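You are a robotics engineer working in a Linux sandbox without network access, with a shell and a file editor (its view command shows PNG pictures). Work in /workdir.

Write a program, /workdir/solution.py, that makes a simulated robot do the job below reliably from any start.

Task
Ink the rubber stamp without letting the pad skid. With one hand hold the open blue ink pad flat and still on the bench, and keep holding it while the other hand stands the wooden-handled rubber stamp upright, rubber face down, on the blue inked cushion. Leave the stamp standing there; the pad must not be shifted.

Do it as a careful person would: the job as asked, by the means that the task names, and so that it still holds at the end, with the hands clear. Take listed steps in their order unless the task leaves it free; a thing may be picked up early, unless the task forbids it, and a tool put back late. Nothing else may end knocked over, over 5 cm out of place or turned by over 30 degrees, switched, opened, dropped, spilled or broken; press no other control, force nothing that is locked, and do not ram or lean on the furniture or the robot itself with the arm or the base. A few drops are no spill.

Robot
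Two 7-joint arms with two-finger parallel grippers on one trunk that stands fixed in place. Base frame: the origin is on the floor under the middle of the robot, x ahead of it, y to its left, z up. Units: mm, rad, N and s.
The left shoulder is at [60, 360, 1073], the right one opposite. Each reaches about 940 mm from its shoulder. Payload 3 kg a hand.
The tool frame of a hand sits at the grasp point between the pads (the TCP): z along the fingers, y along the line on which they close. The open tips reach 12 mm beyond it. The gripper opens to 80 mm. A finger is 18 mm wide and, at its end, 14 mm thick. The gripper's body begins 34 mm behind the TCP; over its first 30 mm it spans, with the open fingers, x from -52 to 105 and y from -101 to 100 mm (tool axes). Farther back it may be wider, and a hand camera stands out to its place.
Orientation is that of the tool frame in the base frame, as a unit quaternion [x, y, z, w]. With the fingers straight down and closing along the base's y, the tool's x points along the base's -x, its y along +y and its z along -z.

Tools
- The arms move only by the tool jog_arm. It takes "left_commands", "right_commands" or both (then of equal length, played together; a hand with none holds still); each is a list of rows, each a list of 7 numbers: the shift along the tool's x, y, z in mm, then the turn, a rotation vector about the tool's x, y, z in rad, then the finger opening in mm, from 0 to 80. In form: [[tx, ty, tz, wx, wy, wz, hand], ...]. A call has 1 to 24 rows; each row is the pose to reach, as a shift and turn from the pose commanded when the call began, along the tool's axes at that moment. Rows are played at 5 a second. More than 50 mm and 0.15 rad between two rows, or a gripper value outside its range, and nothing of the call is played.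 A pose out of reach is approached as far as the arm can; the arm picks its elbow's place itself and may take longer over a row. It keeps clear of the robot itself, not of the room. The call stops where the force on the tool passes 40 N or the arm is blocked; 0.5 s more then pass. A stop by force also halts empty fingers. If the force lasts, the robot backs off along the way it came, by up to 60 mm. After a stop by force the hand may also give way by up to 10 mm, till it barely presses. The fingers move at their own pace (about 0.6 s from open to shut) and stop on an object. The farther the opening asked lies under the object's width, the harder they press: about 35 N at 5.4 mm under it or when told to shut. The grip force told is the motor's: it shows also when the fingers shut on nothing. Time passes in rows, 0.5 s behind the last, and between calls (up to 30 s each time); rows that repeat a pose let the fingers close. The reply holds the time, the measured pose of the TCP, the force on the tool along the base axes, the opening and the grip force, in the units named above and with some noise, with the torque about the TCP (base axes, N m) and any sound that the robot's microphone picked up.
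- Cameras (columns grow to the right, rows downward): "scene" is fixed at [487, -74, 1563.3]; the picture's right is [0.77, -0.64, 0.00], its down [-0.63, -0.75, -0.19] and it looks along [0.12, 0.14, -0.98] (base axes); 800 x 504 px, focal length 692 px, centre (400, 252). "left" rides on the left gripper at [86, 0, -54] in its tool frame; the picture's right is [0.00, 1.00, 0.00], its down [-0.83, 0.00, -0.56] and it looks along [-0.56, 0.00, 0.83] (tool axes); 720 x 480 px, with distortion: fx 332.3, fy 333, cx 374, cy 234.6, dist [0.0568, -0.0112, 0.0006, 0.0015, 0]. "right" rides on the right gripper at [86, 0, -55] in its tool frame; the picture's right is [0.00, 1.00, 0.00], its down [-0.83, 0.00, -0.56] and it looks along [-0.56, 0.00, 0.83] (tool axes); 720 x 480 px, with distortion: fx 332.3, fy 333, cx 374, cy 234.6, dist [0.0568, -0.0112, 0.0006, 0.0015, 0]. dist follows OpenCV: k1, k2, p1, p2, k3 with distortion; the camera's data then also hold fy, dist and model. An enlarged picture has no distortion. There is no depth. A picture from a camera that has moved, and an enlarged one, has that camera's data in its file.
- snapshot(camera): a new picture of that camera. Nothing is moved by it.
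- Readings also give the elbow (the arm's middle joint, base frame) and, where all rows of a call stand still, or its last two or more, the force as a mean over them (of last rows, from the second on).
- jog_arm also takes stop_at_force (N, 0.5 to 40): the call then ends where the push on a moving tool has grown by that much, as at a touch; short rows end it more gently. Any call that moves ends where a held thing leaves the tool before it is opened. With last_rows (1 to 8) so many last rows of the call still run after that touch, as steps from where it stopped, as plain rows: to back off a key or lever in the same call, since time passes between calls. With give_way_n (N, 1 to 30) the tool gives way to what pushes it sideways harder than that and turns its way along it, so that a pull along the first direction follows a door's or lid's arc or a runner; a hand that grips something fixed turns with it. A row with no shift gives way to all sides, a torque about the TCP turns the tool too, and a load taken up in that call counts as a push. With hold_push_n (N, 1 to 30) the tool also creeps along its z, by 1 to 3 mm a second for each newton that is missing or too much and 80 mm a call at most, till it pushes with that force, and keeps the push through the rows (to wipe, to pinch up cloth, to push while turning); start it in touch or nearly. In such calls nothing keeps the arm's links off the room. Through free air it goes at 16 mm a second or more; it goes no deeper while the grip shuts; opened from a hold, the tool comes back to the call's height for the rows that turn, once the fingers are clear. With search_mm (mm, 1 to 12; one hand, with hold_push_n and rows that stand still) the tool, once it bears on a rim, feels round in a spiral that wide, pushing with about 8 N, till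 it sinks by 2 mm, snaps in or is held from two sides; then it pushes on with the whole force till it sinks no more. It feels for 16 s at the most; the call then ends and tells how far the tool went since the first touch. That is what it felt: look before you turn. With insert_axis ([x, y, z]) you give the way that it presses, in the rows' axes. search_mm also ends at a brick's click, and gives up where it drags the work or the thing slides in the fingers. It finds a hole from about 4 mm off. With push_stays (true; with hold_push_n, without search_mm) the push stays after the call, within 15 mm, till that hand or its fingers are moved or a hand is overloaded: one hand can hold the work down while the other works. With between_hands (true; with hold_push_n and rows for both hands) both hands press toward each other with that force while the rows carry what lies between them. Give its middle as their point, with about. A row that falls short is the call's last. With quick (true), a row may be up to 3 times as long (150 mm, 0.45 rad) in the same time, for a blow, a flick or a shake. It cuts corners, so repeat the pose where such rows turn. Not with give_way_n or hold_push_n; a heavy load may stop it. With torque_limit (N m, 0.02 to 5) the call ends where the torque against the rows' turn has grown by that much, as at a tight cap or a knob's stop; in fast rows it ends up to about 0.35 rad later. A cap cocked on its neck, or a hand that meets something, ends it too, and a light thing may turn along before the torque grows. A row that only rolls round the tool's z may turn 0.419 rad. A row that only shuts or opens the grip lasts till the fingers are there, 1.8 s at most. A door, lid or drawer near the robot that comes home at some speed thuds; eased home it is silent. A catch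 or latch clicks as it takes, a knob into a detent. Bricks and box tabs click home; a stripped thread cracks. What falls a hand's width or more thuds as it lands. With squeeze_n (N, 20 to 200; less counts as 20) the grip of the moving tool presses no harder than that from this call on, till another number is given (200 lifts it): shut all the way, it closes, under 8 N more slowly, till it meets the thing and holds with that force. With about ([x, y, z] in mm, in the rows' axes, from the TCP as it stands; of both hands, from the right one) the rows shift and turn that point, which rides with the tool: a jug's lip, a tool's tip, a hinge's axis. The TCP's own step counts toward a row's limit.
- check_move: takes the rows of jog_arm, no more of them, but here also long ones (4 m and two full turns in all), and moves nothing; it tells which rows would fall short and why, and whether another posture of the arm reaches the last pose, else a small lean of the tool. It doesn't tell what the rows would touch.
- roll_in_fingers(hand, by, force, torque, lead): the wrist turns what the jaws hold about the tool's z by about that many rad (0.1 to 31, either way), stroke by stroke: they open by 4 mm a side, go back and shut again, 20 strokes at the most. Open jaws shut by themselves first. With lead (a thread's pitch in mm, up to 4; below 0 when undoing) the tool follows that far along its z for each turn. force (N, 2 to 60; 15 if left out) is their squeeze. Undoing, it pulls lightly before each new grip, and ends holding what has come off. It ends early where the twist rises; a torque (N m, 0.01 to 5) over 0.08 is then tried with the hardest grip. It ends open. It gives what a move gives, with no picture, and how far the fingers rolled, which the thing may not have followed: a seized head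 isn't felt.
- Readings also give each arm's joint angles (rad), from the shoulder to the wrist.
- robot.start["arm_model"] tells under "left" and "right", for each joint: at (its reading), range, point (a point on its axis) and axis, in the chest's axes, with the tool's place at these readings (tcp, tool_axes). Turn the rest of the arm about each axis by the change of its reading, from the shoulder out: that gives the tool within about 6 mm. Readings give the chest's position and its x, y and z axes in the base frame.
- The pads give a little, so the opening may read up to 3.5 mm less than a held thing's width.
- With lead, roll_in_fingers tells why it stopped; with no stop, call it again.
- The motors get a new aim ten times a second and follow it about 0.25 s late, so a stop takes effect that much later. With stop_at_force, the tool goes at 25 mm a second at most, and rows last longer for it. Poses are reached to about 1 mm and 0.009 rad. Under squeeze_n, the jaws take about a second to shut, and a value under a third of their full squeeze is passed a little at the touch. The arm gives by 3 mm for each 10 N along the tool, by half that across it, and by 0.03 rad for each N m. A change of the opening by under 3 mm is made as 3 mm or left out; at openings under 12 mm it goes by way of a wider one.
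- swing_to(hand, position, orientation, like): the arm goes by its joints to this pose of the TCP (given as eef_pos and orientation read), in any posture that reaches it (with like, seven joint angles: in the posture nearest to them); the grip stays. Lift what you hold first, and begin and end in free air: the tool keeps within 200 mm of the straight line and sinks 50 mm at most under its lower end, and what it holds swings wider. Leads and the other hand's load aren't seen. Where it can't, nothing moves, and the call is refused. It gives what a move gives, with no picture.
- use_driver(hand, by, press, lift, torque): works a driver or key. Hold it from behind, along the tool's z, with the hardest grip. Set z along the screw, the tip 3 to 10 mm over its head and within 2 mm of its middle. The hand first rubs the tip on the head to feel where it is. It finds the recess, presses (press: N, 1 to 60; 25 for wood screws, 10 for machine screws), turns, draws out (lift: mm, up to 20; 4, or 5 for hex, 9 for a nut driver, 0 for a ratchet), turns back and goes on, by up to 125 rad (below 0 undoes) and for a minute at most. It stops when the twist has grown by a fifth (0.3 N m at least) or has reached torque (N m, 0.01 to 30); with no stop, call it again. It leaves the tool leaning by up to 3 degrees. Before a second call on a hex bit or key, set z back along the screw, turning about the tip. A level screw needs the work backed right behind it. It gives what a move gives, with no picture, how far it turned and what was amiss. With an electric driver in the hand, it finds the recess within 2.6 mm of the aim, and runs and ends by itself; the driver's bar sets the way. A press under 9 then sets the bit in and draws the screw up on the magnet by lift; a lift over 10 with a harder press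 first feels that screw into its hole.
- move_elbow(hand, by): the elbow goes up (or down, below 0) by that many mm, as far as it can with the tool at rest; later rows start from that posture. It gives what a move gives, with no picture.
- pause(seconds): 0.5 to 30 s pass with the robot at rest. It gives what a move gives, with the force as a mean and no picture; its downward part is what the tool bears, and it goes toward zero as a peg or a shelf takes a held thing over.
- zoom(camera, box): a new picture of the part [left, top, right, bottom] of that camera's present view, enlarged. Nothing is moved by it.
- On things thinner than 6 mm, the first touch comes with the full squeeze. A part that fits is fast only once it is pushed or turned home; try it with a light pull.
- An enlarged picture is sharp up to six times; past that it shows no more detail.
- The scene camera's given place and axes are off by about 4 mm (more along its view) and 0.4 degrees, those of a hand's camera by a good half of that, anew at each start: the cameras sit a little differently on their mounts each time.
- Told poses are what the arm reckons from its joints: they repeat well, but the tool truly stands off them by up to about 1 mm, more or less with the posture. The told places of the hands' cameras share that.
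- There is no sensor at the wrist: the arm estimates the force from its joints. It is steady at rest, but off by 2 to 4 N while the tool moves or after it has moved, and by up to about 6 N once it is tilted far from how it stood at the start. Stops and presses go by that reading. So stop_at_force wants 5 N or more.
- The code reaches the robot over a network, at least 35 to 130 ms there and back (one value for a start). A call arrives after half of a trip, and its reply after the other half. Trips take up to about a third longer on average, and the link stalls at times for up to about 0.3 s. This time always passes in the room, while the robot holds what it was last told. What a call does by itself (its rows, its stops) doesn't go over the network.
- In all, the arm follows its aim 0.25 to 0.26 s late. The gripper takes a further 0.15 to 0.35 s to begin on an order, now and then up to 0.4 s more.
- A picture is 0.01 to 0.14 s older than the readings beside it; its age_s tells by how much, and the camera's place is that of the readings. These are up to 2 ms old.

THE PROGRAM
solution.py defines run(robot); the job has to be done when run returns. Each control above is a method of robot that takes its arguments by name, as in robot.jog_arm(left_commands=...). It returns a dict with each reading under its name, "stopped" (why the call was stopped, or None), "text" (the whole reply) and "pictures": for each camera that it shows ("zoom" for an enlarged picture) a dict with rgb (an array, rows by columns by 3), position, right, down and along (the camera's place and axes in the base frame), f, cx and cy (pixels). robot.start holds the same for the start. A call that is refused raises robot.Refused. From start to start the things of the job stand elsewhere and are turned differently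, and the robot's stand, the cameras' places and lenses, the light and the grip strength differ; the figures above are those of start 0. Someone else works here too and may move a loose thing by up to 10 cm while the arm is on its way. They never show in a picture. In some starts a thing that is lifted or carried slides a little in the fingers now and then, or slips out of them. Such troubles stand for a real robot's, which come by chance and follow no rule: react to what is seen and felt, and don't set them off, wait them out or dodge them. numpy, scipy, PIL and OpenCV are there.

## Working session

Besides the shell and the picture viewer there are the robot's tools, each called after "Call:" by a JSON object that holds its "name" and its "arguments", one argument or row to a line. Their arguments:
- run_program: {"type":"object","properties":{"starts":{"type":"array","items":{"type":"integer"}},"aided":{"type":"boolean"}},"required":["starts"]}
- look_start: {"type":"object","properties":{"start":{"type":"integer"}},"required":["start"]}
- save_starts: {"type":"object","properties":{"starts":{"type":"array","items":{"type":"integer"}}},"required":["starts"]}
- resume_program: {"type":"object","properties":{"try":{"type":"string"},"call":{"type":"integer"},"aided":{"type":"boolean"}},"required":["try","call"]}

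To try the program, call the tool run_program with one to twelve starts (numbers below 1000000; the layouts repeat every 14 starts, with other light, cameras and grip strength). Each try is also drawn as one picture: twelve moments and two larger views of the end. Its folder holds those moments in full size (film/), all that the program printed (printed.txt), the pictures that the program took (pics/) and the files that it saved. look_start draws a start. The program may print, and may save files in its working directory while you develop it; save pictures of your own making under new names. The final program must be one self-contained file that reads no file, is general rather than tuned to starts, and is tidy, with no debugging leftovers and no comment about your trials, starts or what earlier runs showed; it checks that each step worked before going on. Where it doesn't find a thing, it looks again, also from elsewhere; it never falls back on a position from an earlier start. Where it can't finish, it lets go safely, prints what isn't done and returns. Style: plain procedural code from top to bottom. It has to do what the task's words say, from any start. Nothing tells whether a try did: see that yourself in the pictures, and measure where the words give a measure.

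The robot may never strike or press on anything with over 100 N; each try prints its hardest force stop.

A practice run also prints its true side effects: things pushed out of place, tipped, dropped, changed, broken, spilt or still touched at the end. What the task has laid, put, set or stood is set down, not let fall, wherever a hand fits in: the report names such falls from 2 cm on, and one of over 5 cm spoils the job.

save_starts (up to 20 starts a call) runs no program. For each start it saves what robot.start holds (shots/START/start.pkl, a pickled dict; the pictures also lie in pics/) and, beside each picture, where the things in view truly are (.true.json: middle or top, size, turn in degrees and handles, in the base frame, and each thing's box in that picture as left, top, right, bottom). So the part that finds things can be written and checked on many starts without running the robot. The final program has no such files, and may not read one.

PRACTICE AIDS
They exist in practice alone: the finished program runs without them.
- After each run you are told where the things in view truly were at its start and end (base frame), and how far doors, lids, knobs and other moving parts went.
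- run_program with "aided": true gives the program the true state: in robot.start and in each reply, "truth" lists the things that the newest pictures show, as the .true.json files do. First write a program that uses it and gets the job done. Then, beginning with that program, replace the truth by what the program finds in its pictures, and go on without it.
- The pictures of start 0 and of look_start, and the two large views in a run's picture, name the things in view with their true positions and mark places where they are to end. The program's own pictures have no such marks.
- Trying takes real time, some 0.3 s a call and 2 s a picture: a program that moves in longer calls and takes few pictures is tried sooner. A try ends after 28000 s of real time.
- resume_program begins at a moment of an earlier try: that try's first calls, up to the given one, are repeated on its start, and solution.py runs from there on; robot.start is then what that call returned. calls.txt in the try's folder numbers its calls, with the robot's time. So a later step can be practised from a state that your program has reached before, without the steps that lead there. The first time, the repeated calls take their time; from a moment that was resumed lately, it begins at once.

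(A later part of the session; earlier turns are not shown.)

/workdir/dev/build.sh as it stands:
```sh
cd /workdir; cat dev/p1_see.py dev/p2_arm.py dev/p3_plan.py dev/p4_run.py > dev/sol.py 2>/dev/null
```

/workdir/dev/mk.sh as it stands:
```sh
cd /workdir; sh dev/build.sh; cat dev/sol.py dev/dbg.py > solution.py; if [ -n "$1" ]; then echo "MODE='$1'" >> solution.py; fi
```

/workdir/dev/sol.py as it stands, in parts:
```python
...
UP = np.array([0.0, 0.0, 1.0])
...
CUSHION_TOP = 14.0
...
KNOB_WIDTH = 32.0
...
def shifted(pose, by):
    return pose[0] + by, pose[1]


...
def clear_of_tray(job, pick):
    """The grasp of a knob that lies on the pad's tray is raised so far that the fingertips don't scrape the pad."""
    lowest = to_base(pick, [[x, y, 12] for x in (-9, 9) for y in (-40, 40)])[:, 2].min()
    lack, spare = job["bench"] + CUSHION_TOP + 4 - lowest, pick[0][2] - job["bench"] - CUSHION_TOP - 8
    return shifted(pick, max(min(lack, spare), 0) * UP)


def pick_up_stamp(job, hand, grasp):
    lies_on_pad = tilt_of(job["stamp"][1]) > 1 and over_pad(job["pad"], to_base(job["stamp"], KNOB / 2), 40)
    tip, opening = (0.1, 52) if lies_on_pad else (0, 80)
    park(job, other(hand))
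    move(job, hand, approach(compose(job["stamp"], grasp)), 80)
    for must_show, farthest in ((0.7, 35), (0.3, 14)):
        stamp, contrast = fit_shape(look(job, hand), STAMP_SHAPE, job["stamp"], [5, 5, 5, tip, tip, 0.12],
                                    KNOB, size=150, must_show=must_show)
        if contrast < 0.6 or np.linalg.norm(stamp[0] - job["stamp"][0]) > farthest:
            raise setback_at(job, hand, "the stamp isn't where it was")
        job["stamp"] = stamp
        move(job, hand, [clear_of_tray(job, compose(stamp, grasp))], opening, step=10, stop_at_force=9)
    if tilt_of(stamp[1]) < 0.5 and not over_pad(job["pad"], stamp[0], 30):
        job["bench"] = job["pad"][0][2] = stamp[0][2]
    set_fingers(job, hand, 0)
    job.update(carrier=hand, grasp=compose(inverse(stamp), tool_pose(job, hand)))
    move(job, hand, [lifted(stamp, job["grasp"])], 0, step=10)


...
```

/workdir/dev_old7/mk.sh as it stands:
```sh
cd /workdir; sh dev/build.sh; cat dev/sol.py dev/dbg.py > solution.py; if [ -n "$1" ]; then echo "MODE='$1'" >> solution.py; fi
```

```bash
cd /workdir; cut -c1-200 runs/037_start228/log.txt | sed -n 3,50p; echo; cut -c1-200 runs/037_start220/log.txt | sed -n 14,50p
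```

```text
[1] check: every row is in reach
STATE pad [ 694. -109.  719.] -23 stamp [645. 145. 719.] tilt 0 carrier None
PLAN right cost 51 pick [108.  20.   0.] set [97. 20.  0.] hold [-53.  24.   0.] [-37.  88.  18.] goal [ 0.  0. 14.] aside [120.   0.   0.] bench 718.8
[2] 14.8 l n8 [429.1 450.1 1049.9] F[1.0 -2.3 -0.8] w79.9 g0.1 q[-0.0 -0.5 -0.2 2.6 -0.1 1.0 -0.1]    
[3] 19.6 r n21 [650.1 129.3 840.8] F[2.2 -0.3 -0.2] w79.9 g0.0 q[0.3 1.0 0.5 1.3 -0.1 0.8 -1.3]    
    fit03 right wood [646.7 144.9 717.1] yaw 169 tilt 0.0 c 0.96 moved [ 1.4  0.4 -1.7] err [-0.3 -2.1 -2.9] yaw -1 true tilt 0
[5] 23.1 r n7 [646.9 143.9 777.1] F[1.4 0.5 -1.4] w79.9 g0.1 q[0.3 1.1 0.5 1.2 -0.1 0.8 -1.3] {'stop_at_force': 9}   
    fit04 right wood [646.7 144.8 716.1] yaw 170 tilt 0.0 c 0.94 moved [-0.1 -0.2 -1. ] err [-0.3 -2.2 -3.9] yaw -0 true tilt 0
[7] 24.1 r n1 [646.9 143.3 776.3] F[1.3 1.4 -1.7] w79.9 g0.0 q[0.3 1.1 0.5 1.2 -0.1 0.8 -1.3] {'stop_at_force': 9}   
[8] 26.0 r n3 [647.2 143.2 776.8] F[2.0 1.2 -1.6] w29.4 g37.6 q[0.3 1.1 0.5 1.2 -0.1 0.8 -1.3]    
[9] 27.3 r n4 [647.5 143.5 810.1] F[3.3 0.2 -2.5] w29.4 g37.2 q[0.3 1.1 0.5 1.2 -0.1 0.8 -1.3]    
[10] 30.3 r n15 [706.7 52.1 807.7] F[3.4 1.4 -1.5] w0.0 g27.6 q[-0.1 1.2 0.8 1.4 0.1 0.6 -1.7]  stopped in row 12 (right hand): the held thing left the tool; the commanded  
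Setback: the stamp isn't between the fingers
[11] 32.0 r n6 [706.2 52.0 932.2] F[3.1 0.0 -1.8] w0.0 g27.3 q[-0.2 0.9 0.8 1.5 0.1 0.7 -1.6]    
[12] 37.5 r n24 [439.9 -429.8 1045.4] F[2.6 0.3 -0.7] w79.4 g0.1 q[-0.8 -0.6 0.6 2.6 0.4 1.0 -0.6]    
[13] 38.2 r n1 [430.0 -449.6 1050.1] F[1.8 0.9 -0.3] w79.4 g0.1 q[-0.8 -0.6 0.6 2.6 0.3 1.1 -0.5]    
[14] 40.0 r n0 [430.3 -450.3 1049.3] F[1.2 0.5 -0.3] w79.4 g0.2 q[-0.2 -0.5 0.0 2.6 0.0 1.0 -0.2] {'hand': 'right'}   
    fit05 scene blue [ 694.4 -109.2  717.6] yaw 157 tilt 0.0 c 0.95 moved [0.2 0.2 1.5] sight 0.98 err [-1.6 -3.2 -2.4] yaw -0.5
    fit06 left blue [712.1 -94.7 716. ] yaw 149 tilt 0.0 c 0.27 moved [ 1.   0.5 -0. ] sight 0.25 err [16.1 11.3 -4. ] yaw -8.2
    fit07 right blue [ 693.1 -108.6  716.8] yaw 156 tilt 0.0 c 0.93 moved [-0.5 -0.5  0.7] sight 0.61 err [-2.9 -2.6 -3.2] yaw -0.6
[18] check: every row is in reach
[19] check: every row is in reach
STATE pad [ 694. -109.  716.] -23 stamp [686.  13. 732.] tilt 90 carrier None
PLAN restand right cost 92 pick [125.  22.   0.] set [150. -68.   0.] at [690.  90. 716.]
[20] 85.9 r n24 [730.5 -47.9 793.8] F[1.6 0.4 -1.0] w79.4 g0.1 q[0.2 1.1 0.3 1.2 0.1 1.0 -1.9]    
    fit08 right wood [693.   10.3 742.9] yaw 33 tilt 92.1 c 0.95 moved [ 6.6 -3.2 10.9] err [ 3.5 -5.3 -0.4] yaw -1 true tilt 95
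[22] 88.8 r n5 [724.4 -38.0 745.6] F[2.1 0.2 -1.2] w52.4 g0.1 q[0.2 1.1 0.3 1.2 0.1 1.0 -1.9] {'stop_at_force': 9}   
    fit09 right wood [693.    8.7 741.9] yaw 34 tilt 93.6 c 0.96 moved [ 0.  -1.5 -1. ] err [ 3.6 -6.7 -2.5] yaw -0 true tilt 95
[24] 90.2 r n2 [726.3 -39.4 742.9] F[-0.3 0.2 5.1] w52.1 g0.0 q[0.2 1.2 0.3 1.1 0.2 1.0 -1.9] {'stop_at_force': 9}   
[25] 91.8 r n3 [727.5 -39.9 743.1] F[1.3 -0.4 4.6] w29.7 g36.9 q[0.2 1.2 0.3 1.1 0.2 1.0 -1.9]    
[26] 93.3 r n5 [725.9 -40.3 787.1] F[2.0 2.2 -3.0] w29.7 g36.5 q[0.1 1.1 0.3 1.2 0.2 1.0 -1.9]    
[27] 94.7 r n4 [706.9 27.4 786.5] F[3.3 0.1 -1.8] w29.4 g36.2 q[0.3 1.2 0.4 0.9 0.1 1.2 -2.0]    
[28] 99.0 r n19 [686.4 93.8 809.6] F[-1.3 1.8 1.1] w29.4 g35.7 q[1.2 1.2 -0.6 1.3 -0.9 0.9 -1.0]    
    fit10 right wood [692.4  80.1 751.9] yaw 56 tilt 9.3 c 0.98 moved [  2.2 -10.1   1.7] err [ 2.4 -0.6  7.4] yaw 1 true tilt 13
[30] 101.2 r n6 [684.7 94.5 807.4] F[-0.5 2.6 -0.6] w29.4 g35.7 q[1.2 1.1 -0.6 1.4 -1.0 0.7 -0.9]    
    fit11 right wood [689.1  90.  748.1] yaw 59 tilt 0.6 c 0.98 moved [ 0.  -0.2  0. ] err [ 2.4 -1.7  7.1] yaw -0 true tilt 6
[32] 103.7 r n14 [684.8 94.9 789.7] F[-0.8 1.8 0.4] w29.4 g36.1 q[1.2 1.1 -0.6 1.4 -1.0 0.7 -0.8] {'stop_at_force': 5} stopped in row 8 (right hand): the force on the tool changed by as much as   
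[33] 104.8 r n14 [684.5 94.5 789.7] F[-1.3 1.8 0.6] w29.4 g35.8 q[1.2 1.1 -0.6 1.4 -1.0 0.7 -0.8] {'stop_at_force': 5} stopped in row 3 (right hand): the force on the tool changed by as much as   
[34] 106.4 r n3 [684.5 94.5 789.7] F[-1.4 1.6 -0.1] w56.4 g0.1 q[1.2 1.1 -0.6 1.4 -1.0 0.7 -0.8]    
[35] 108.2 r n6 [684.9 94.3 913.7] F[-1.0 3.1 1.5] w56.4 g0.1 q[1.2 0.9 -0.6 1.5 -1.0 0.7 -1.0]    
[36] 113.5 r n24 [493.3 -313.9 1015.9] F[2.0 0.8 -0.6] w79.9 g0.0 q[1.0 -0.2 -0.8 2.4 -0.3 1.2 -0.2]    
[37] 115.8 r n8 [429.1 -449.4 1051.0] F[1.1 0.6 -1.2] w79.9 g0.0 q[0.6 -0.7 -0.7 2.6 -0.5 1.1 0.2]    
[38] 117.8 r n0 [430.0 -450.0 1049.7] F[2.3 0.6 -0.7] w79.9 g0.0 q[-0.2 -0.5 0.0 2.6 -0.0 1.0 -0.2] {'hand': 'right'}   
    fit12 scene blue [ 686.3 -117.1  718.2] yaw 157 tilt 0.0 c 0.95 moved [0.4 0.3 2.1] sight 0.98 err [-1.7 -3.1 -1.8] yaw -0.2
    fit13 right blue [ 684.6 -116.2  716.6] yaw 157 tilt 0.0 c 0.93 moved [-0.4 -0.4  0.5] sight 0.62 err [-3.4 -2.2 -3.4] yaw -0.1
[42] check: every row is in reach
STATE pad [ 686. -117.  716.] -23 stamp [687.  81. 716.] tilt 0 carrier None
PLAN right cost 65 pick [27. 20.  0.] set [127.  20.   0.] hold [-68.  24.   0.] [-36.  89.  18.] goal [ 0.  0. 14.] aside [104. -60.   0.] bench 716.1

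[10] 41.6 r n13 [628.6 105.8 806.5] F[-0.7 -0.3 0.3] w29.6 g34.7 q[0.6 0.9 0.2 1.6 -0.3 0.6 0.9]    
[11] 43.5 r n3 [628.4 106.1 806.4] F[-0.7 -0.1 0.6] w80.0 g0.2 q[0.6 0.9 0.2 1.6 -0.3 0.6 0.9]    
Setback: test drop
[12] 45.3 r n6 [627.7 105.6 931.8] F[0.1 -0.3 0.4] w80.0 g0.1 q[0.5 0.6 0.2 1.6 -0.3 0.8 0.9]    
[13] 49.5 r n17 [429.2 -449.4 1049.4] F[0.1 -0.9 -0.2] w80.0 g0.0 q[-0.1 -0.5 -0.2 2.6 -0.1 1.0 -0.2]    
    fit05 scene blue [694.8 180.6 717.8] yaw 88 tilt 0.0 c 0.91 moved [-0.3  0.1  1. ] sight 0.81 err [-1.2  0.6 -2.2] yaw -0.4
    fit06 left blue [695.8 180.4 717.3] yaw 88 tilt 0.0 c 0.87 moved [-0.4 -1.4  0.4] sight 0.50 err [-0.2  0.4 -2.7] yaw 0.2
[17] check: every row is in reach
STATE pad [695. 181. 717.] -92 stamp [623. 141. 733.] tilt 90 carrier None
PLAN restand left cost 94 pick [-161.   22.    0.] set [-135.  -68.    0.] at [690.  30. 717.]
[18] 81.0 l n24 [651.1 193.7 880.3] F[0.5 1.5 1.0] w80.0 g0.1 q[0.2 0.6 0.0 1.8 0.3 1.1 -2.5]    
[19] 82.6 l n5 [694.7 166.3 793.5] F[2.2 2.0 0.4] w80.0 g0.1 q[0.2 0.9 0.0 1.4 0.2 1.2 -2.7]    
    fit07 left wood [621.4 140.5 731.6] yaw 112 tilt 76.0 c 0.90 moved [-2.1 -0.8 -1.2] err [-3.8  0.2 -3. ] yaw 0 true tilt 74
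[21] 85.8 l n7 [672.5 162.3 750.2] F[1.2 0.5 1.8] w52.0 g0.1 q[0.3 0.8 0.0 1.7 0.2 0.7 -2.6] {'stop_at_force': 9}   
    fit08 left wood [623.4 141.1 734.7] yaw 112 tilt 77.6 c 0.84 moved [2.  0.6 3.1] err [-0.5  0.9 -0.9] yaw -1 true tilt 74
[23] 87.5 l n3 [676.2 163.0 751.9] F[1.1 0.6 1.6] w52.0 g0.0 q[0.2 0.8 0.1 1.7 0.2 0.7 -2.7] {'stop_at_force': 9}   
[24] 89.4 l n3 [676.5 162.9 751.6] F[1.5 0.4 2.1] w30.1 g34.9 q[0.2 0.8 0.1 1.7 0.2 0.7 -2.7]    
[25] 91.0 l n5 [676.6 163.6 797.0] F[2.3 0.2 -2.0] w30.1 g35.1 q[0.2 0.7 0.0 1.7 0.2 0.8 -2.7]    
[26] 93.0 l n7 [688.2 26.4 796.5] F[0.9 1.6 -1.0] w30.1 g35.1 q[0.4 0.8 0.0 1.5 0.3 0.7 -2.1]    
[27] 96.7 l n15 [687.3 25.6 810.4] F[1.4 1.2 -1.5] w30.1 g34.7 q[1.4 1.3 -0.9 1.5 -0.4 0.8 -1.1]    
    fit09 left wood [693.1  31.1 754.1] yaw 140 tilt 4.9 c 0.98 moved [3.7 1.8 3.4] err [0.1 2.7 1.9] yaw -1 true tilt 4
[29] 98.4 l n3 [688.3 25.9 806.2] F[2.3 0.3 0.0] w30.1 g35.2 q[1.4 1.2 -0.9 1.6 -0.5 0.7 -1.2]    
    fit10 left wood [689.8  30.6 749.1] yaw 136 tilt 0.8 c 0.98 moved [-0.2  1.3 -0.3] err [0.2 3.1 1.1] yaw 0 true tilt 1
[31] 101.5 l n14 [689.2 27.3 778.6] F[2.1 1.9 1.1] w30.1 g34.7 q[1.3 1.3 -0.9 1.6 -0.5 0.7 -1.1] {'stop_at_force': 5} stopped in row 11 (left hand): the force on the tool changed by as much as   
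[32] 103.2 l n3 [688.7 26.6 778.6] F[1.5 2.1 0.3] w56.1 g0.0 q[1.3 1.3 -0.9 1.6 -0.5 0.7 -1.1]    
[33] 105.0 l n6 [688.6 26.9 903.0] F[1.5 0.5 -1.0] w56.1 g0.2 q[1.4 1.0 -1.0 1.7 -0.5 0.7 -1.3]    
[34] 110.5 l n24 [489.2 353.3 1018.1] F[0.6 -0.4 -0.5] w80.0 g0.1 q[2.0 0.4 -2.0 2.4 0.2 1.2 -0.7]    
[35] 112.5 l n7 [430.3 450.8 1050.5] F[0.5 1.0 1.0] w80.0 g0.1 q[2.1 0.7 -2.4 2.6 0.5 1.1 -0.6]    
[36] 117.6 l n0 [430.3 449.8 1050.5] F[0.7 -0.7 -1.4] w80.0 g0.1 q[-0.2 -0.5 0.0 2.6 0.0 1.0 -0.2] {'hand': 'left'}   
    fit11 scene blue [701.3 172.3 717.3] yaw 89 tilt 0.0 c 0.94 moved [-0.2  0.1  0.5] sight 0.94 err [-0.7  0.3 -2.7] yaw -0.2
    fit12 left blue [702.3 171.7 717. ] yaw 89 tilt 0.0 c 0.93 moved [1.  0.2 0.2] sight 0.64 err [ 0.3 -0.3 -3. ] yaw 0.2
[40] check: every row is in reach
STATE pad [701. 172. 717.] -91 stamp [690.  28. 717.] tilt 0 carrier None
PLAN right cost 119 pick [77. 38.  0.] set [29. 38.  0.] hold [-181.   15.   12.] [-35.  62.  20.] goal [ 0.  0. 14.] aside [  -0. -120.    0.] bench 716.8
[41] 137.5 r n20 [683.9 -0.2 830.8] F[-0.7 -0.8 -0.6] w80.0 g0.0 q[0.2 0.8 0.3 1.7 0.9 0.4 -1.7]    
    fit13 right wood [690.   30.  717.3] yaw 136 tilt 0.0 c 0.96 moved [-0.4  2.1  0.4] err [ 0.   2.  -2.7] yaw 0 true tilt 0
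[43] 141.0 r n7 [690.0 28.6 776.9] F[-2.5 0.3 0.6] w80.0 g0.1 q[0.3 0.9 0.3 1.6 0.9 0.3 -1.7] {'stop_at_force': 9}   
```

```bash
cd /workdir; cut -c1-200 runs/037_start230/log.txt | sed -n 3,40p; ls runs/037_start228 runs/037_start228/film
```

```text
    fit03  blue [714.7 -57.2 720.1] yaw 85 tilt 0.0 c 0.95 moved [-1.3 -0.6  1.6] sight 0.71 err [-1.3  0.8  0.1] yaw 0.1
[1] check: every row is in reach
STATE pad [709. -60. 721.] 85 stamp [824. 171. 721.] tilt 0 carrier None
PLAN left cost 45 pick [-86.  10.   0.] set [-110.   10.    0.] hold [55. 24.  0.] [-37.  88.  18.] goal [10.  0. 14.] aside [ 60. 104.   0.] bench 720.9
[2] 17.3 r n10 [430.7 -449.3 1049.4] F[0.7 0.1 0.5] w80.0 g0.0 q[-0.0 -0.5 -0.2 2.6 -0.1 1.0 -0.1]    
[3] 21.4 l n17 [822.5 179.2 844.0] F[0.4 -1.1 -0.1] w80.0 g0.1 q[0.0 1.0 0.3 1.1 -0.1 1.0 -1.3]    
    fit04 left wood [829.6 171.1 718.9] yaw 109 tilt 0.0 c 0.98 moved [ 6.  -0.1 -2. ] err [-2.4 -0.9 -1.1] yaw 1 true tilt 0
[5] 25.0 l n7 [829.5 171.1 779.3] F[-0.5 -0.2 0.6] w80.0 g0.2 q[0.1 1.2 0.2 0.9 -0.1 1.0 -1.3] {'stop_at_force': 9}   
    fit05 left wood [830.5 171.  719.1] yaw 109 tilt 0.0 c 0.93 moved [ 0.9 -0.1  0.2] err [-1.5 -1.  -0.9] yaw 1 true tilt 0
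[7] 26.1 l n1 [830.5 171.5 780.3] F[0.2 -1.0 -0.1] w80.0 g0.1 q[0.1 1.2 0.3 0.9 -0.1 1.0 -1.3] {'stop_at_force': 9}   
[8] 27.9 l n3 [830.4 171.5 780.3] F[0.0 -1.1 -0.1] w30.1 g34.3 q[0.1 1.2 0.3 0.9 -0.1 1.0 -1.3]    
[9] 29.3 l n4 [830.2 172.4 812.6] F[-0.6 -0.1 0.7] w30.1 g34.1 q[0.1 1.1 0.3 1.0 -0.1 1.0 -1.3]    
[10] 31.9 l n10 [815.0 141.3 812.9] F[0.2 0.2 0.6] w30.1 g33.7 q[0.4 0.9 -0.1 1.5 -0.4 0.2 -1.0]    
[11] 33.7 l n3 [815.1 141.7 812.0] F[0.6 0.3 0.5] w80.0 g0.0 q[0.4 0.9 -0.1 1.5 -0.4 0.2 -1.0]    
Setback: test drop
[12] 35.5 l n6 [814.3 141.7 936.4] F[1.5 1.5 0.2] w80.0 g0.0 q[0.3 0.7 -0.1 1.6 -0.4 0.4 -1.0]    
[13] 39.8 l n19 [429.5 448.7 1050.0] F[1.6 -1.2 1.0] w80.0 g0.1 q[0.2 -0.5 -0.4 2.6 -0.2 1.0 -0.0]    
[14] 41.4 l n0 [429.8 450.3 1050.0] F[0.1 0.2 1.3] w80.0 g0.1 q[-0.2 -0.5 -0.0 2.6 -0.0 1.0 -0.2] {'hand': 'left'}   
    fit06 scene blue [708.6 -60.2 721.5] yaw 86 tilt 0.0 c 0.94 moved [0.6 0.3 2.4] sight 0.97 err [-7.4 -2.2  1.5] yaw 0.6
    fit07 left blue [720.2 -60.7 719.5] yaw 85 tilt 0.0 c 0.93 moved [-0.4  0.9  0.5] sight 0.45 err [ 4.2 -2.7 -0.5] yaw 0.5
    fit08 right blue [716.7 -56.5 719.8] yaw 85 tilt 0.0 c 0.93 moved [-1.  -0.9  0.7] sight 0.56 err [ 0.7  1.5 -0.2] yaw 0.2
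[18] check: left hand would fall short: row 6, 7, 8, 9, 10, 11, 12, 13, 14, 15 (row 6: joint 7 at its end (1 is at the shoulder); short by 26.0 mm and 0.698 rad; another posture of the arm reaches the
[19] check: left hand would fall short: row 6, 7, 8, 9, 10, 11, 12 (row 6: joint 7 at its end (1 is at the shoulder); short by 26.0 mm and 0.698 rad; another posture of the arm reaches the last pose)
STATE pad [709. -60. 719.] 86 stamp [837. 157. 735.] tilt 90 carrier None
PLAN none
Setback: there is no way for both hands to work at the pad, as things lie
    fit09 scene blue [708.7 -60.  721.8] yaw 85 tilt 0.0 c 0.94 moved [0.7 0.5 2.7] sight 0.97 err [-7.3 -2.   1.8] yaw 0.5
    fit10 left blue [719.4 -60.3 719.3] yaw 86 tilt 0.0 c 0.93 moved [-0.3  0.7  0.2] sight 0.45 err [ 3.4 -2.3 -0.7] yaw 1.4
    fit11 right blue [717.9 -55.3 718.6] yaw 85 tilt 0.0 c 0.93 moved [ 0.1  0.5 -0.4] sight 0.56 err [ 1.9  2.7 -1.4] yaw 0.1
[23] check: left hand would fall short: row 6, 7, 8, 9, 10, 11, 12, 13, 14, 15 (row 6: joint 7 at its end (1 is at the shoulder); short by 26.0 mm and 0.698 rad; another posture of the arm reaches the
[24] check: left hand would fall short: row 6, 7, 8, 9, 10, 11, 12 (row 6: joint 7 at its end (1 is at the shoulder); short by 26.0 mm and 0.698 rad; another posture of the arm reaches the last pose)
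STATE pad [709. -60. 719.] 85 stamp [837. 158. 735.] tilt 90 carrier None
PLAN none
Setback: there is no way for both hands to work at the pad, as things lie
    fit12 scene blue [708.8 -60.1 722.1] yaw 86 tilt 0.0 c 0.94 moved [0.8 0.4 3. ] sight 0.97 err [-7.2 -2.1  2.1] yaw 0.6
    fit13 left blue [719.2 -60.1 719.5] yaw 86 tilt 0.0 c 0.93 moved [-0.4  0.8  0.4] sight 0.45 err [ 3.2 -2.1 -0.5] yaw 1.4
    fit14 right blue [716.7 -56.7 720. ] yaw 85 tilt 0.0 c 0.93 moved [-1.  -0.9  0.9] sight 0.56 err [0.7 1.3 0. ] yaw -0.1
[28] check: left hand would fall short: row 6, 7, 8, 9, 10, 11, 12, 13, 14, 15 (row 6: joint 7 at its end (1 is at the shoulder); short by 26.0 mm and 0.698 rad; another posture of the arm reaches the
runs/037_start228:
calls.txt
film
film.png
fit01.jpg
fit02.jpg
fit03.jpg
fit04.jpg
fit05.jpg
fit06.jpg
fit07.jpg
fit08.jpg
fit09.jpg
fit10.jpg
fit11.jpg
fit12.jpg
fit13.jpg
fit14.jpg
fit15.jpg
fit16.jpg
fit17.jpg
fit18.jpg
fit19.jpg
fit20.jpg
fit21.jpg
fit22.jpg
fit23.jpg
fit24.jpg
log.txt
pics
printed.txt
solution.py

runs/037_start228/film:
00_0s.png
01_20s.png
02_32s.png
03_56s.png
04_86s.png
05_99s.png
06_114s.png
07_133s.png
08_149s.png
09_164s.png
10_183s.png
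11_189s.png
```

```bash
cd /workdir; python3 - <<'F'
p='dev/p4_run.py'; s=open(p).read()
s=s.replace("tip, opening = (0.1, 52) if lies_on_pad else (0, 80)","tip, opening = (0.1, KNOB_WIDTH + 8) if lies_on_pad else (0, 80)")
s=s.replace('job["bench"] + CUSHION_TOP + 4 - lowest','job["bench"] + CUSHION_TOP + 8 - lowest')
s=s.replace('pick[0][2] - job["bench"] - CUSHION_TOP - 8\n    return shifted(pick, max(min(lack, spare), 0) * UP)','pick[0][2] - job["bench"] - CUSHION_TOP - 6\n    return shifted(pick, np.clip(min(lack, spare), 0, 8) * UP)')
open(p,'w').write(s)
F
sh dev/mk.sh drop; sed -n '/^def clear_of_tray/,/^def let_go/p' dev/sol.py
```

```text
def clear_of_tray(job, pick):
    """The grasp of a knob that lies on the pad's tray is raised so far that the fingertips don't scrape the pad."""
    lowest = to_base(pick, [[x, y, 12] for x in (-9, 9) for y in (-40, 40)])[:, 2].min()
    lack, spare = job["bench"] + CUSHION_TOP + 8 - lowest, pick[0][2] - job["bench"] - CUSHION_TOP - 6
    return shifted(pick, np.clip(min(lack, spare), 0, 8) * UP)


def pick_up_stamp(job, hand, grasp):
    lies_on_pad = tilt_of(job["stamp"][1]) > 1 and over_pad(job["pad"], to_base(job["stamp"], KNOB / 2), 40)
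    tip, opening = (0.1, KNOB_WIDTH + 8) if lies_on_pad else (0, 80)
    park(job, other(hand))
    move(job, hand, approach(compose(job["stamp"], grasp)), 80)
    for must_show, farthest in ((0.7, 35), (0.3, 14)):
        stamp, contrast = fit_shape(look(job, hand), STAMP_SHAPE, job["stamp"], [5, 5, 5, tip, tip, 0.12],
                                    KNOB, size=150, must_show=must_show)
        if contrast < 0.6 or np.linalg.norm(stamp[0] - job["stamp"][0]) > farthest:
            raise setback_at(job, hand, "the stamp isn't where it was")
        job["stamp"] = stamp
        move(job, hand, [clear_of_tray(job, compose(stamp, grasp))], opening, step=10, stop_at_force=9)
    if tilt_of(stamp[1]) < 0.5 and not over_pad(job["pad"], stamp[0], 30):
        job["bench"] = job["pad"][0][2] = stamp[0][2]
    set_fingers(job, hand, 0)
    job.update(carrier=hand, grasp=compose(inverse(stamp), tool_pose(job, hand)))
    move(job, hand, [lifted(stamp, job["grasp"])], 0, step=10)


def let_go(job):
```

Call:
{"name": "run_program", "arguments": {
  "starts": [220,214,217,228,234,242,248,245,235,236,237,238],
  "aided": true
}}

```text
start 220: the program ran to its end; ended at 192 s after 78 calls; force stops 0; side effects: none; picture: runs/038_start220/film.png
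truly, at the start (base frame, mm): ink pad middle [731.0, 178.0, 728.0], turned -93.0 degrees; rubber stamp middle [596.0, 242.0, 759.0], turned -70.0 degrees; ink pad top [695.0, 180.0, 734.0], turned -93.0 degrees; marker pen middle [750.0, -210.0, 729.0], turned 0.0 degrees; socket wrench middle [950.0, 110.0, 756.0], turned -10.0 degrees
truly, at the end (base frame, mm): ink pad middle [732.0, 178.0, 728.0], turned -93.0 degrees; rubber stamp middle [694.0, 171.0, 773.0], turned -93.0 degrees; ink pad top [696.0, 180.0, 734.0], turned -93.0 degrees; jug base middle [628.0, -472.0, 960.0], turned 78.0 degrees; based vacuum jug middle [633.0, -448.0, 841.0], turned 78.0 degrees; jug lid middle [629.0, -469.0, 729.0], turned to 0.0 degrees (shut 0.0, open 70.0); socket wrench middle [638.0, -638.0, 756.0], turned -136.0 degrees
truly, parts that move: jug lid turns from 0 (shut) to 70 (open) degrees: 0 at the start, 0 to 0 on the way, 0 at the end
Setback: test drop
Done: the stamp stands on the cushion.

start 214: the program ran to its end; ended at 113 s after 54 calls; force stops 0; side effects: none; picture: runs/038_start214/film.png
truly, at the start (base frame, mm): ink pad middle [710.0, -72.0, 728.0], turned -23.0 degrees; rubber stamp middle [647.0, 147.0, 759.0], turned 170.0 degrees; ink pad top [696.0, -105.0, 734.0], turned -23.0 degrees; marker pen middle [750.0, -260.0, 729.0], turned 0.0 degrees; based vacuum jug middle [633.0, -498.0, 841.0], turned 78.0 degrees; jug lid middle [629.0, -519.0, 729.0], turned to 0.0 degrees (shut 0.0, open 70.0)
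truly, at the end (base frame, mm): ink pad middle [709.0, -72.0, 728.0], turned -23.0 degrees; rubber stamp middle [696.0, -104.0, 773.0], turned 157.0 degrees; ink pad top [695.0, -105.0, 734.0], turned -23.0 degrees; jug base middle [628.0, -522.0, 960.0], turned 78.0 degrees; based vacuum jug middle [633.0, -498.0, 841.0], turned 78.0 degrees; jug lid middle [629.0, -519.0, 729.0], turned to 0.0 degrees (shut 0.0, open 70.0); socket wrench middle [638.0, -688.0, 756.0], turned -136.0 degrees
truly, parts that move: jug lid turns from 0 (shut) to 70 (open) degrees: 0 at the start, 0 to 0 on the way, 0 at the end
Setback: the stamp isn't between the fingers
Done: the stamp stands on the cushion.

start 217: the program ran to its end; ended at 169 s after 77 calls; force stops 0; side effects: none; picture: runs/038_start217/film.png
truly, at the start (base frame, mm): ink pad middle [735.0, 54.0, 728.0], turned -137.0 degrees; rubber stamp middle [665.0, 294.0, 759.0], turned -148.0 degrees; ink pad top [710.0, 80.0, 734.0], turned -137.0 degrees; marker pen middle [800.0, -260.0, 729.0], turned 0.0 degrees; based vacuum jug middle [683.0, -498.0, 841.0], turned 78.0 degrees; jug lid middle [679.0, -519.0, 729.0], turned to 0.0 degrees (shut 0.0, open 70.0)
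truly, at the end (base frame, mm): ink pad middle [735.0, 54.0, 728.0], turned -137.0 degrees; rubber stamp middle [711.0, 80.0, 773.0], turned -137.0 degrees; ink pad top [711.0, 80.0, 734.0], turned -137.0 degrees; jug base middle [678.0, -522.0, 960.0], turned 78.0 degrees; based vacuum jug middle [683.0, -498.0, 841.0], turned 78.0 degrees; jug lid middle [679.0, -519.0, 729.0], turned to 0.0 degrees (shut 0.0, open 70.0)
truly, parts that move: jug lid turns from 0 (shut) to 70 (open) degrees: 0 at the start, 0 to 0 on the way, 0 at the end
Setback: test drop
Done: the stamp stands on the cushion.

start 228: the program ran to its end; ended at 297 s after 109 calls; force stops 0; side effects: none; picture: runs/038_start228/film.png
truly, at the start (base frame, mm): ink pad middle [710.0, -72.0, 728.0], turned -23.0 degrees; rubber stamp middle [647.0, 147.0, 759.0], turned 170.0 degrees; ink pad top [696.0, -105.0, 734.0], turned -23.0 degrees; based vacuum jug middle [633.0, -498.0, 841.0], turned 78.0 degrees; marker pen middle [750.0, -260.0, 729.0], turned 0.0 degrees; jug lid middle [629.0, -519.0, 729.0], turned to 0.0 degrees (shut 0.0, open 70.0)
truly, at the end (base frame, mm): ink pad middle [711.0, -74.0, 728.0], turned -24.0 degrees; rubber stamp middle [696.0, -107.0, 773.0], turned -22.0 degrees; ink pad top [697.0, -107.0, 734.0], turned -24.0 degrees; jug base middle [628.0, -522.0, 960.0], turned 78.0 degrees; based vacuum jug middle [633.0, -498.0, 841.0], turned 78.0 degrees; jug lid middle [629.0, -519.0, 729.0], turned to 0.0 degrees (shut 0.0, open 70.0); socket wrench middle [638.0, -688.0, 756.0], turned -136.0 degrees
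truly, parts that move: jug lid turns from 0 (shut) to 70 (open) degrees: 0 at the start, 0 to 0 on the way, 0 at the end
Setback: the stamp isn't between the fingers
Setback: the stamp isn't where it was
Done: the stamp stands on the cushion.

start 234: the program ran to its end; ended at 395 s after 66 calls; force stops 0; side effects: stamp tipped; rubber stamp was let fall 4 cm into its place; picture: runs/038_start234/film.png
truly, at the start (base frame, mm): ink pad middle [731.0, 178.0, 728.0], turned -93.0 degrees; rubber stamp middle [596.0, 242.0, 759.0], turned -70.0 degrees; ink pad top [695.0, 180.0, 734.0], turned -93.0 degrees; marker pen middle [750.0, -210.0, 729.0], turned 0.0 degrees; based vacuum jug middle [633.0, -448.0, 841.0], turned 78.0 degrees
truly, at the end (base frame, mm): ink pad middle [731.0, 178.0, 728.0], turned -93.0 degrees; rubber stamp middle [615.0, -19.0, 736.0], turned -17.0 degrees; ink pad top [695.0, 180.0, 734.0], turned -93.0 degrees; jug base middle [628.0, -472.0, 960.0], turned 78.0 degrees; based vacuum jug middle [633.0, -448.0, 841.0], turned 78.0 degrees; jug lid middle [629.0, -469.0, 729.0], turned to 0.0 degrees (shut 0.0, open 70.0); socket wrench middle [638.0, -638.0, 756.0], turned -136.0 degrees
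truly, parts that move: jug lid turns from 0 (shut) to 70 (open) degrees: 0 at the start, 0 to 0 on the way, 0 at the end
Setback: test drop
Setback: the stamp isn't where it was
Setback: there is no way for both hands to work at the pad, as things lie
Setback: there is no way for both hands to work at the pad, as things lie
Setback: the stamp isn't where it was
Setback: there is no way for both hands to work at the pad, as things lie
Setback: there is no way for both hands to work at the pad, as things lie
Setback: there is no way for both hands to work at the pad, as things lie
Setback: there is no way for both hands to work at the pad, as things lie
Setback: there is no way for both hands to work at the pad, as things lie
Setback: there is no way for both hands to work at the pad, as things lie
Setback: there is no way for both hands to work at the pad, as things lie
Setback: there is no way for both hands to work at the pad, as things lie
Setback: there is no way for both hands to work at the pad, as things lie
Setback: there is no way for both hands to work at the pad, as things lie
Not done: the stamp has not been stood on the cushion of the held pad.

start 242: the program ran to its end; ended at 297 s after 108 calls; force stops 0; side effects: none; picture: runs/038_start242/film.png
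truly, at the start (base frame, mm): ink pad middle [710.0, -72.0, 728.0], turned -23.0 degrees; rubber stamp middle [647.0, 147.0, 759.0], turned 170.0 degrees; ink pad top [696.0, -105.0, 734.0], turned -23.0 degrees; marker pen middle [750.0, -260.0, 729.0], turned 0.0 degrees; based vacuum jug middle [633.0, -498.0, 841.0], turned 78.0 degrees; jug lid middle [629.0, -519.0, 729.0], turned to 0.0 degrees (shut 0.0, open 70.0)
truly, at the end (base frame, mm): ink pad middle [711.0, -72.0, 728.0], turned -23.0 degrees; rubber stamp middle [698.0, -105.0, 773.0], turned 156.0 degrees; ink pad top [697.0, -105.0, 734.0], turned -23.0 degrees; jug base middle [628.0, -522.0, 960.0], turned 78.0 degrees; based vacuum jug middle [633.0, -498.0, 841.0], turned 78.0 degrees; jug lid middle [629.0, -519.0, 729.0], turned to 0.0 degrees (shut 0.0, open 70.0); socket wrench middle [638.0, -688.0, 756.0], turned -136.0 degrees
truly, parts that move: jug lid turns from 0 (shut) to 70 (open) degrees: 0 at the start, 0 to 0 on the way, 0 at the end; speed dial turns from -110 (shut) to 110 (open) degrees: 0 at the start, 0 to 0 on the way, 0 at the end; stop button slides from 0 (shut) to 4 (open) mm: -0 at the start, -0 to -0 on the way, -0 at the end
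Setback: test drop
Setback: the stamp isn't where it was
Done: the stamp stands on the cushion.

start 248: the program ran to its end; ended at 245 s after 105 calls; force stops 0; side effects: none; picture: runs/038_start248/film.png
truly, at the start (base frame, mm): ink pad middle [731.0, 178.0, 728.0], turned -93.0 degrees; rubber stamp middle [596.0, 242.0, 759.0], turned -70.0 degrees; ink pad top [695.0, 180.0, 734.0], turned -93.0 degrees; marker pen middle [750.0, -210.0, 729.0], turned 0.0 degrees; based vacuum jug middle [633.0, -448.0, 841.0], turned 78.0 degrees; jug lid middle [629.0, -469.0, 729.0], turned to 0.0 degrees (shut 0.0, open 70.0)
truly, at the end (base frame, mm): ink pad middle [732.0, 178.0, 728.0], turned -93.0 degrees; rubber stamp middle [696.0, 180.0, 773.0], turned -92.0 degrees; ink pad top [696.0, 180.0, 734.0], turned -93.0 degrees; jug base middle [628.0, -472.0, 960.0], turned 78.0 degrees; based vacuum jug middle [633.0, -448.0, 841.0], turned 78.0 degrees; jug lid middle [629.0, -469.0, 729.0], turned to 0.0 degrees (shut 0.0, open 70.0); socket wrench middle [638.0, -638.0, 756.0], turned -136.0 degrees
truly, parts that move: jug lid turns from 0 (shut) to 70 (open) degrees: 0 at the start, 0 to 0 on the way, 0 at the end; stop button slides from 0 (shut) to 4 (open) mm: -0 at the start, -0 to -0 on the way, -0 at the end; speed dial turns from -110 (shut) to 110 (open) degrees: 0 at the start, 0 to 0 on the way, 0 at the end; start button slides from 0 (shut) to 4 (open) mm: -0 at the start, -0 to -0 on the way, -0 at the end; emergency stop knob slides from 0 (shut) to 8 (open) mm: 0 at the start, 0 to 0 on the way, 0 at the end; mains switch turns from 0 (shut) to 90 (open) degrees: 90 at the start, 90 to 90 on the way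, 90 at the end
Setback: test drop
Done: the stamp stands on the cushion.

start 245: the program ran to its end; ended at 181 s after 80 calls; force stops 0; side effects: none; picture: runs/038_start245/film.png
truly, at the start (base frame, mm): ink pad middle [735.0, 54.0, 728.0], turned -137.0 degrees; rubber stamp middle [665.0, 294.0, 759.0], turned -148.0 degrees; ink pad top [710.0, 80.0, 734.0], turned -137.0 degrees
truly, at the end (base frame, mm): ink pad middle [735.0, 54.0, 728.0], turned -137.0 degrees; rubber stamp middle [718.0, 88.0, 773.0], turned 42.0 degrees; ink pad top [711.0, 81.0, 734.0], turned -137.0 degrees; jug base middle [678.0, -522.0, 960.0], turned 78.0 degrees; based vacuum jug middle [683.0, -498.0, 841.0], turned 78.0 degrees; jug lid middle [679.0, -519.0, 729.0], turned to 0.0 degrees (shut 0.0, open 70.0)
truly, parts that move: jug lid turns from 0 (shut) to 70 (open) degrees: 0 at the start, 0 to 0 on the way, 0 at the end
Setback: test drop
Done: the stamp stands on the cushion.

start 235: the program ran to its end; ended at 277 s after 105 calls; force stops 0; side effects: none; picture: runs/038_start235/film.png
truly, at the start (base frame, mm): ink pad middle [646.0, -117.0, 728.0], turned 104.0 degrees; rubber stamp middle [739.0, 348.0, 759.0], turned -138.0 degrees; ink pad top [681.0, -109.0, 734.0], turned 104.0 degrees; marker pen middle [750.0, -260.0, 729.0], turned 0.0 degrees; based vacuum jug middle [633.0, -498.0, 841.0], turned 78.0 degrees; jug lid middle [629.0, -519.0, 729.0], turned to 0.0 degrees (shut 0.0, open 70.0)
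truly, at the end (base frame, mm): ink pad middle [647.0, -117.0, 728.0], turned 104.0 degrees; rubber stamp middle [686.0, -109.0, 773.0], turned -78.0 degrees; ink pad top [682.0, -109.0, 734.0], turned 104.0 degrees; jug base middle [628.0, -522.0, 960.0], turned 78.0 degrees; based vacuum jug middle [633.0, -498.0, 841.0], turned 78.0 degrees; jug lid middle [629.0, -519.0, 729.0], turned to 0.0 degrees (shut 0.0, open 70.0); socket wrench middle [638.0, -688.0, 756.0], turned -136.0 degrees
truly, parts that move: jug lid turns from 0 (shut) to 70 (open) degrees: 0 at the start, 0 to 0 on the way, 0 at the end
Setback: test drop
Setback: the stamp isn't where it was
Done: the stamp stands on the cushion.

start 236: the program ran to its end; ended at 120 s after 51 calls; force stops 0; side effects: none; picture: runs/038_start236/film.png
truly, at the start (base frame, mm): ink pad middle [792.0, -76.0, 728.0], turned 86.0 degrees; rubber stamp middle [619.0, 197.0, 759.0], turned 3.0 degrees; ink pad top [828.0, -78.0, 734.0], turned 86.0 degrees; marker pen middle [750.0, -260.0, 729.0], turned 0.0 degrees; jug base middle [628.0, -522.0, 960.0], turned 78.0 degrees; based vacuum jug middle [633.0, -498.0, 841.0], turned 78.0 degrees; jug lid middle [629.0, -519.0, 729.0], turned to 0.0 degrees (shut 0.0, open 70.0)
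truly, at the end (base frame, mm): ink pad middle [793.0, -77.0, 728.0], turned 87.0 degrees; rubber stamp middle [829.0, -90.0, 773.0], turned 87.0 degrees; ink pad top [829.0, -79.0, 734.0], turned 87.0 degrees; jug base middle [628.0, -522.0, 960.0], turned 78.0 degrees; based vacuum jug middle [633.0, -498.0, 841.0], turned 78.0 degrees; jug lid middle [629.0, -519.0, 729.0], turned to 0.0 degrees (shut 0.0, open 70.0); socket wrench middle [638.0, -688.0, 756.0], turned -136.0 degrees
truly, parts that move: jug lid turns from 0 (shut) to 70 (open) degrees: 0 at the start, 0 to 0 on the way, 0 at the end
Setback: test drop
Done: the stamp stands on the cushion.

start 237: the program ran to its end; ended at 251 s after 55 calls; force stops 0; side effects: stamp tipped; stamp was dropped, not set down; rubber stamp was let fall 6 cm into its place; picture: runs/038_start237/film.png
truly, at the start (base frame, mm): ink pad middle [714.0, -38.0, 728.0], turned 34.0 degrees; rubber stamp middle [725.0, 104.0, 759.0], turned 11.0 degrees; ink pad top [735.0, -68.0, 734.0], turned 34.0 degrees; based vacuum jug middle [733.0, -498.0, 841.0], turned 78.0 degrees; marker pen middle [850.0, -260.0, 729.0], turned 0.0 degrees; jug lid middle [729.0, -519.0, 729.0], turned to 0.0 degrees (shut 0.0, open 70.0)
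truly, at the end (base frame, mm): ink pad middle [714.0, -38.0, 728.0], turned 34.0 degrees; rubber stamp middle [859.0, -67.0, 736.0], turned -5.0 degrees; ink pad top [735.0, -68.0, 734.0], turned 34.0 degrees; jug base middle [728.0, -522.0, 960.0], turned 78.0 degrees; based vacuum jug middle [733.0, -498.0, 841.0], turned 78.0 degrees; jug lid middle [729.0, -519.0, 729.0], turned to 0.0 degrees (shut 0.0, open 70.0)
truly, parts that move: jug lid turns from 0 (shut) to 70 (open) degrees: 0 at the start, 0 to 0 on the way, 0 at the end
Setback: test drop
Setback: there is no way for both hands to work at the pad, as things lie
Setback: there is no way for both hands to work at the pad, as things lie
Setback: there is no way for both hands to work at the pad, as things lie
Setback: there is no way for both hands to work at the pad, as things lie
Setback: there is no way for both hands to work at the pad, as things lie
Setback: there is no way for both hands to work at the pad, as things lie
Setback: there is no way for both hands to work at the pad, as things lie
Setback: there is no way for both hands to work at the pad, as things lie
Setback: there is no way for both hands to work at the pad, as things lie
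Setback: there is no way for both hands to work at the pad, as things lie
Setback: there is no way for both hands to work at the pad, as things lie
Setback: there is no way for both hands to work at the pad, as things lie
Setback: there is no way for both hands to work at the pad, as things lie
Setback: there is no way for both hands to work at the pad, as things lie
Not done: the stamp has not been stood on the cushion of the held pad.

start 238: the program ran to its end; ended at 113 s after 56 calls; force stops 0; side effects: none; picture: runs/038_start238/film.png
truly, at the start (base frame, mm): ink pad middle [605.0, 35.0, 728.0], turned 11.0 degrees; rubber stamp middle [762.0, 11.0, 759.0], turned 49.0 degrees; ink pad top [612.0, -1.0, 734.0], turned 11.0 degrees; marker pen middle [750.0, -260.0, 729.0], turned 0.0 degrees; based vacuum jug middle [633.0, -498.0, 841.0], turned 78.0 degrees; jug lid middle [629.0, -519.0, 729.0], turned to 0.0 degrees (shut 0.0, open 70.0)
truly, at the end (base frame, mm): ink pad middle [606.0, 34.0, 728.0], turned 12.0 degrees; rubber stamp middle [621.0, -1.0, 773.0], turned 12.0 degrees; ink pad top [613.0, -1.0, 734.0], turned 12.0 degrees; jug base middle [628.0, -522.0, 960.0], turned 78.0 degrees; based vacuum jug middle [633.0, -498.0, 841.0], turned 78.0 degrees; jug lid middle [629.0, -519.0, 729.0], turned to 0.0 degrees (shut 0.0, open 70.0); socket wrench middle [638.0, -688.0, 756.0], turned -136.0 degrees
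truly, parts that move: jug lid turns from 0 (shut) to 70 (open) degrees: 0 at the start, 0 to 0 on the way, 0 at the end
Setback: test drop
Done: the stamp stands on the cushion.
```

```bash
cd /workdir; cut -c1-230 runs/038_start234/log.txt | sed -n 14,75p
```

```text
[11] 37.5 r n3 [693.2 65.9 805.6] F[-1.8 0.0 0.2] w80.0 g0.1 q[0.1 1.1 0.6 1.2 -0.1 0.9 -0.4]    
Setback: test drop
[12] 39.3 r n6 [693.7 66.1 930.2] F[-1.0 0.6 0.6] w80.0 g0.1 q[0.1 0.9 0.6 1.3 -0.0 1.0 -0.4]    
[13] 44.1 r n17 [429.6 -448.2 1051.7] F[-1.3 1.4 -0.4] w80.0 g0.1 q[-0.6 -0.5 0.4 2.6 0.2 1.0 -0.4]    
[14] 46.3 r n0 [430.2 -450.0 1050.2] F[-0.7 0.4 -1.5] w80.0 g0.1 q[-0.2 -0.5 0.0 2.6 -0.0 1.0 -0.2] {'hand': 'right'}   
    fit04 scene blue [698.  176.9 718.6] yaw 87 tilt 0.0 c 0.93 moved [ 0.5 -0.4  3.3] sight 0.97 err [ 3.  -3.1 -1.4] yaw -0.1
    fit05 left blue [695.7 178.6 715. ] yaw 87 tilt 0.0 c 0.94 moved [ 0.3 -0.1 -0.2] sight 0.64 err [ 0.7 -1.4 -5. ] yaw 0.3
[18] check: every row is in reach
STATE pad [698. 177. 715.] -93 stamp [610. -50. 745.] tilt 105 carrier None
PLAN restand left cost 409 pick [-111.   -9.   -5.] set [ 9. -9. -5.] at [780. -30. 745.]
[19] 77.5 l n21 [638.8 -8.8 793.1] F[-0.7 0.7 -0.3] w80.0 g0.0 q[0.4 0.9 0.2 1.5 -0.4 1.0 -1.1]    
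    fit06 left wood [600.4 -42.8 731.3] yaw -132 tilt 105.4 c 0.59 moved [ -9.8   6.8 -14. ] err [ 10.6   4.  -15.1] yaw 65 true tilt 89
Setback: the stamp isn't where it was
[21] 79.6 l n6 [637.8 -7.9 918.0] F[0.2 0.1 -0.4] w80.0 g0.0 q[0.4 0.7 0.3 1.5 -0.3 1.1 -1.2]    
[22] 84.0 l n19 [430.1 449.6 1049.0] F[-0.5 0.4 0.2] w80.0 g0.0 q[-0.2 -0.5 -0.1 2.6 -0.0 1.0 -0.2]    
    fit07 scene blue [698.2 176.8 718.4] yaw 87 tilt 0.0 c 0.93 moved [ 0.7 -0.5  3.1] sight 0.97 err [ 3.2 -3.2 -1.6] yaw -0.0
    fit08 left blue [695.5 178.5 715. ] yaw 87 tilt 0.0 c 0.94 moved [ 0.2 -0.2 -0.2] sight 0.64 err [ 0.5 -1.5 -5. ] yaw 0.2
STATE pad [698. 177. 715.] -93 stamp [610. -50. 745.] tilt 105 carrier None
PLAN none
Setback: there is no way for both hands to work at the pad, as things lie
    fit09 scene blue [698.3 176.7 719.1] yaw 87 tilt 0.0 c 0.93 moved [ 0.8 -0.6  3.8] sight 0.97 err [ 3.3 -3.3 -0.9] yaw 0.2
    fit10 left blue [695.2 178.8 715.6] yaw 87 tilt 0.0 c 0.94 moved [-0.1  0.2  0.4] sight 0.64 err [ 0.2 -1.2 -4.4] yaw 0.4
STATE pad [698. 177. 715.] -93 stamp [610. -51. 745.] tilt 105 carrier None
PLAN none
Setback: there is no way for both hands to work at the pad, as things lie
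    fit11 scene blue [698.  176.9 718.8] yaw 87 tilt 0.0 c 0.93 moved [ 0.5 -0.4  3.6] sight 0.97 err [ 3.  -3.1 -1.2] yaw -0.0
    fit12 left blue [695.3 178.6 715.4] yaw 87 tilt 0.0 c 0.94 moved [0.1 0.2 0.2] sight 0.64 err [ 0.3 -1.4 -4.6] yaw 0.3
[32] check: every row is in reach
STATE pad [698. 177. 715.] -93 stamp [610. -51. 745.] tilt 105 carrier None
PLAN restand left cost 420 pick [-117.   15.    0.] set [-72.  15.   0.] at [780. -30. 745.]
[33] 163.7 l n22 [639.2 8.7 791.9] F[-0.7 0.1 0.3] w80.0 g0.0 q[0.3 0.8 0.3 1.7 0.1 0.7 -1.7]    
    fit13 left wood [603.  -41.9 746.8] yaw -128 tilt 105.4 c 0.38 moved [-7.3  9.1  1.6] err [11.2  6.6  0.5] yaw 69 true tilt 89
Setback: the stamp isn't where it was
[35] 165.7 l n6 [638.2 8.9 916.9] F[0.2 -0.2 0.2] w80.0 g0.1 q[0.2 0.6 0.3 1.7 0.2 0.9 -1.6]    
[36] 170.3 l n20 [429.5 449.8 1049.4] F[0.6 -0.2 -0.2] w80.0 g0.0 q[-0.2 -0.5 -0.0 2.6 -0.0 1.0 -0.2]    
    fit14 scene blue [698.  176.8 718.9] yaw 87 tilt 0.0 c 0.93 moved [ 0.6 -0.5  3.7] sight 0.97 err [ 3.  -3.2 -1.1] yaw -0.0
    fit15 left blue [695.4 178.3 714.9] yaw 87 tilt 0.0 c 0.94 moved [ 0.6 -0.4 -0.4] sight 0.64 err [ 0.4 -1.7 -5.1] yaw 0.1
STATE pad [698. 177. 715.] -93 stamp [610. -49. 745.] tilt 105 carrier None
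PLAN none
Setback: there is no way for both hands to work at the pad, as things lie
    fit16 scene blue [697.9 176.9 717.2] yaw 87 tilt 0.0 c 0.93 moved [ 0.5 -0.4  2. ] sight 0.97 err [ 2.9 -3.1 -2.8] yaw 0.1
    fit17 left blue [695.  178.6 715.4] yaw 87 tilt 0.0 c 0.94 moved [0.  0.2 0.1] sight 0.64 err [ 0.  -1.4 -4.6] yaw 0.1
STATE pad [698. 177. 715.] -93 stamp [610. -50. 745.] tilt 105 carrier None
PLAN none
Setback: there is no way for both hands to work at the pad, as things lie
    fit18 scene blue [698.3 176.7 719.3] yaw 87 tilt 0.0 c 0.93 moved [ 0.8 -0.6  4. ] sight 0.97 err [ 3.3 -3.3 -0.7] yaw 0.3
    fit19 left blue [695.4 178.6 715.2] yaw 87 tilt 0.0 c 0.94 moved [ 0.4  0.2 -0. ] sight 0.64 err [ 0.4 -1.4 -4.8] yaw 0.2
STATE pad [698. 177. 715.] -93 stamp [610. -50. 745.] tilt 105 carrier None
PLAN none
Setback: there is no way for both hands to work at the pad, as things lie
    fit20 scene blue [698.  176.9 717.3] yaw 87 tilt 0.0 c 0.93 moved [ 0.5 -0.4  2. ] sight 0.97 err [ 3.  -3.1 -2.7] yaw 0.3
    fit21 left blue [695.2 178.6 715.3] yaw 87 tilt 0.0 c 0.94 moved [ 0.3 -0.1  0.1] sight 0.64 err [ 0.2 -1.4 -4.7] yaw 0.4
STATE pad [698. 177. 715.] -93 stamp [610. -50. 745.] tilt 105 carrier None
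PLAN none
Setback: there is no way for both hands to work at the pad, as things lie
    fit22 scene blue [698.  176.9 717.4] yaw 87 tilt 0.0 c 0.93 moved [ 0.5 -0.4  2.1] sight 0.97 err [ 3.  -3.1 -2.6] yaw 0.0
    fit23 left blue [694.9 178.9 715.8] yaw 87 tilt 0.0 c 0.94 moved [-0.2  0.3  0.5] sight 0.64 err [-0.1 -1.1 -4.2] yaw 0.4
STATE pad [698. 177. 715.] -93 stamp [610. -50. 745.] tilt 105 carrier None
PLAN none
Setback: there is no way for both hands to work at the pad, as things lie
    fit24 scene blue [698.1 176.8 718.3] yaw 87 tilt 0.0 c 0.93 moved [ 0.7 -0.5  3.1] sight 0.97 err [ 3.1 -3.2 -1.7] yaw 0.1
    fit25 left blue [695.1 178.9 715.6] yaw 87 tilt 0.0 c 0.94 moved [-0.1  0.3  0.3] sight 0.64 err [ 0.1 -1.1 -4.4] yaw -0.0
```

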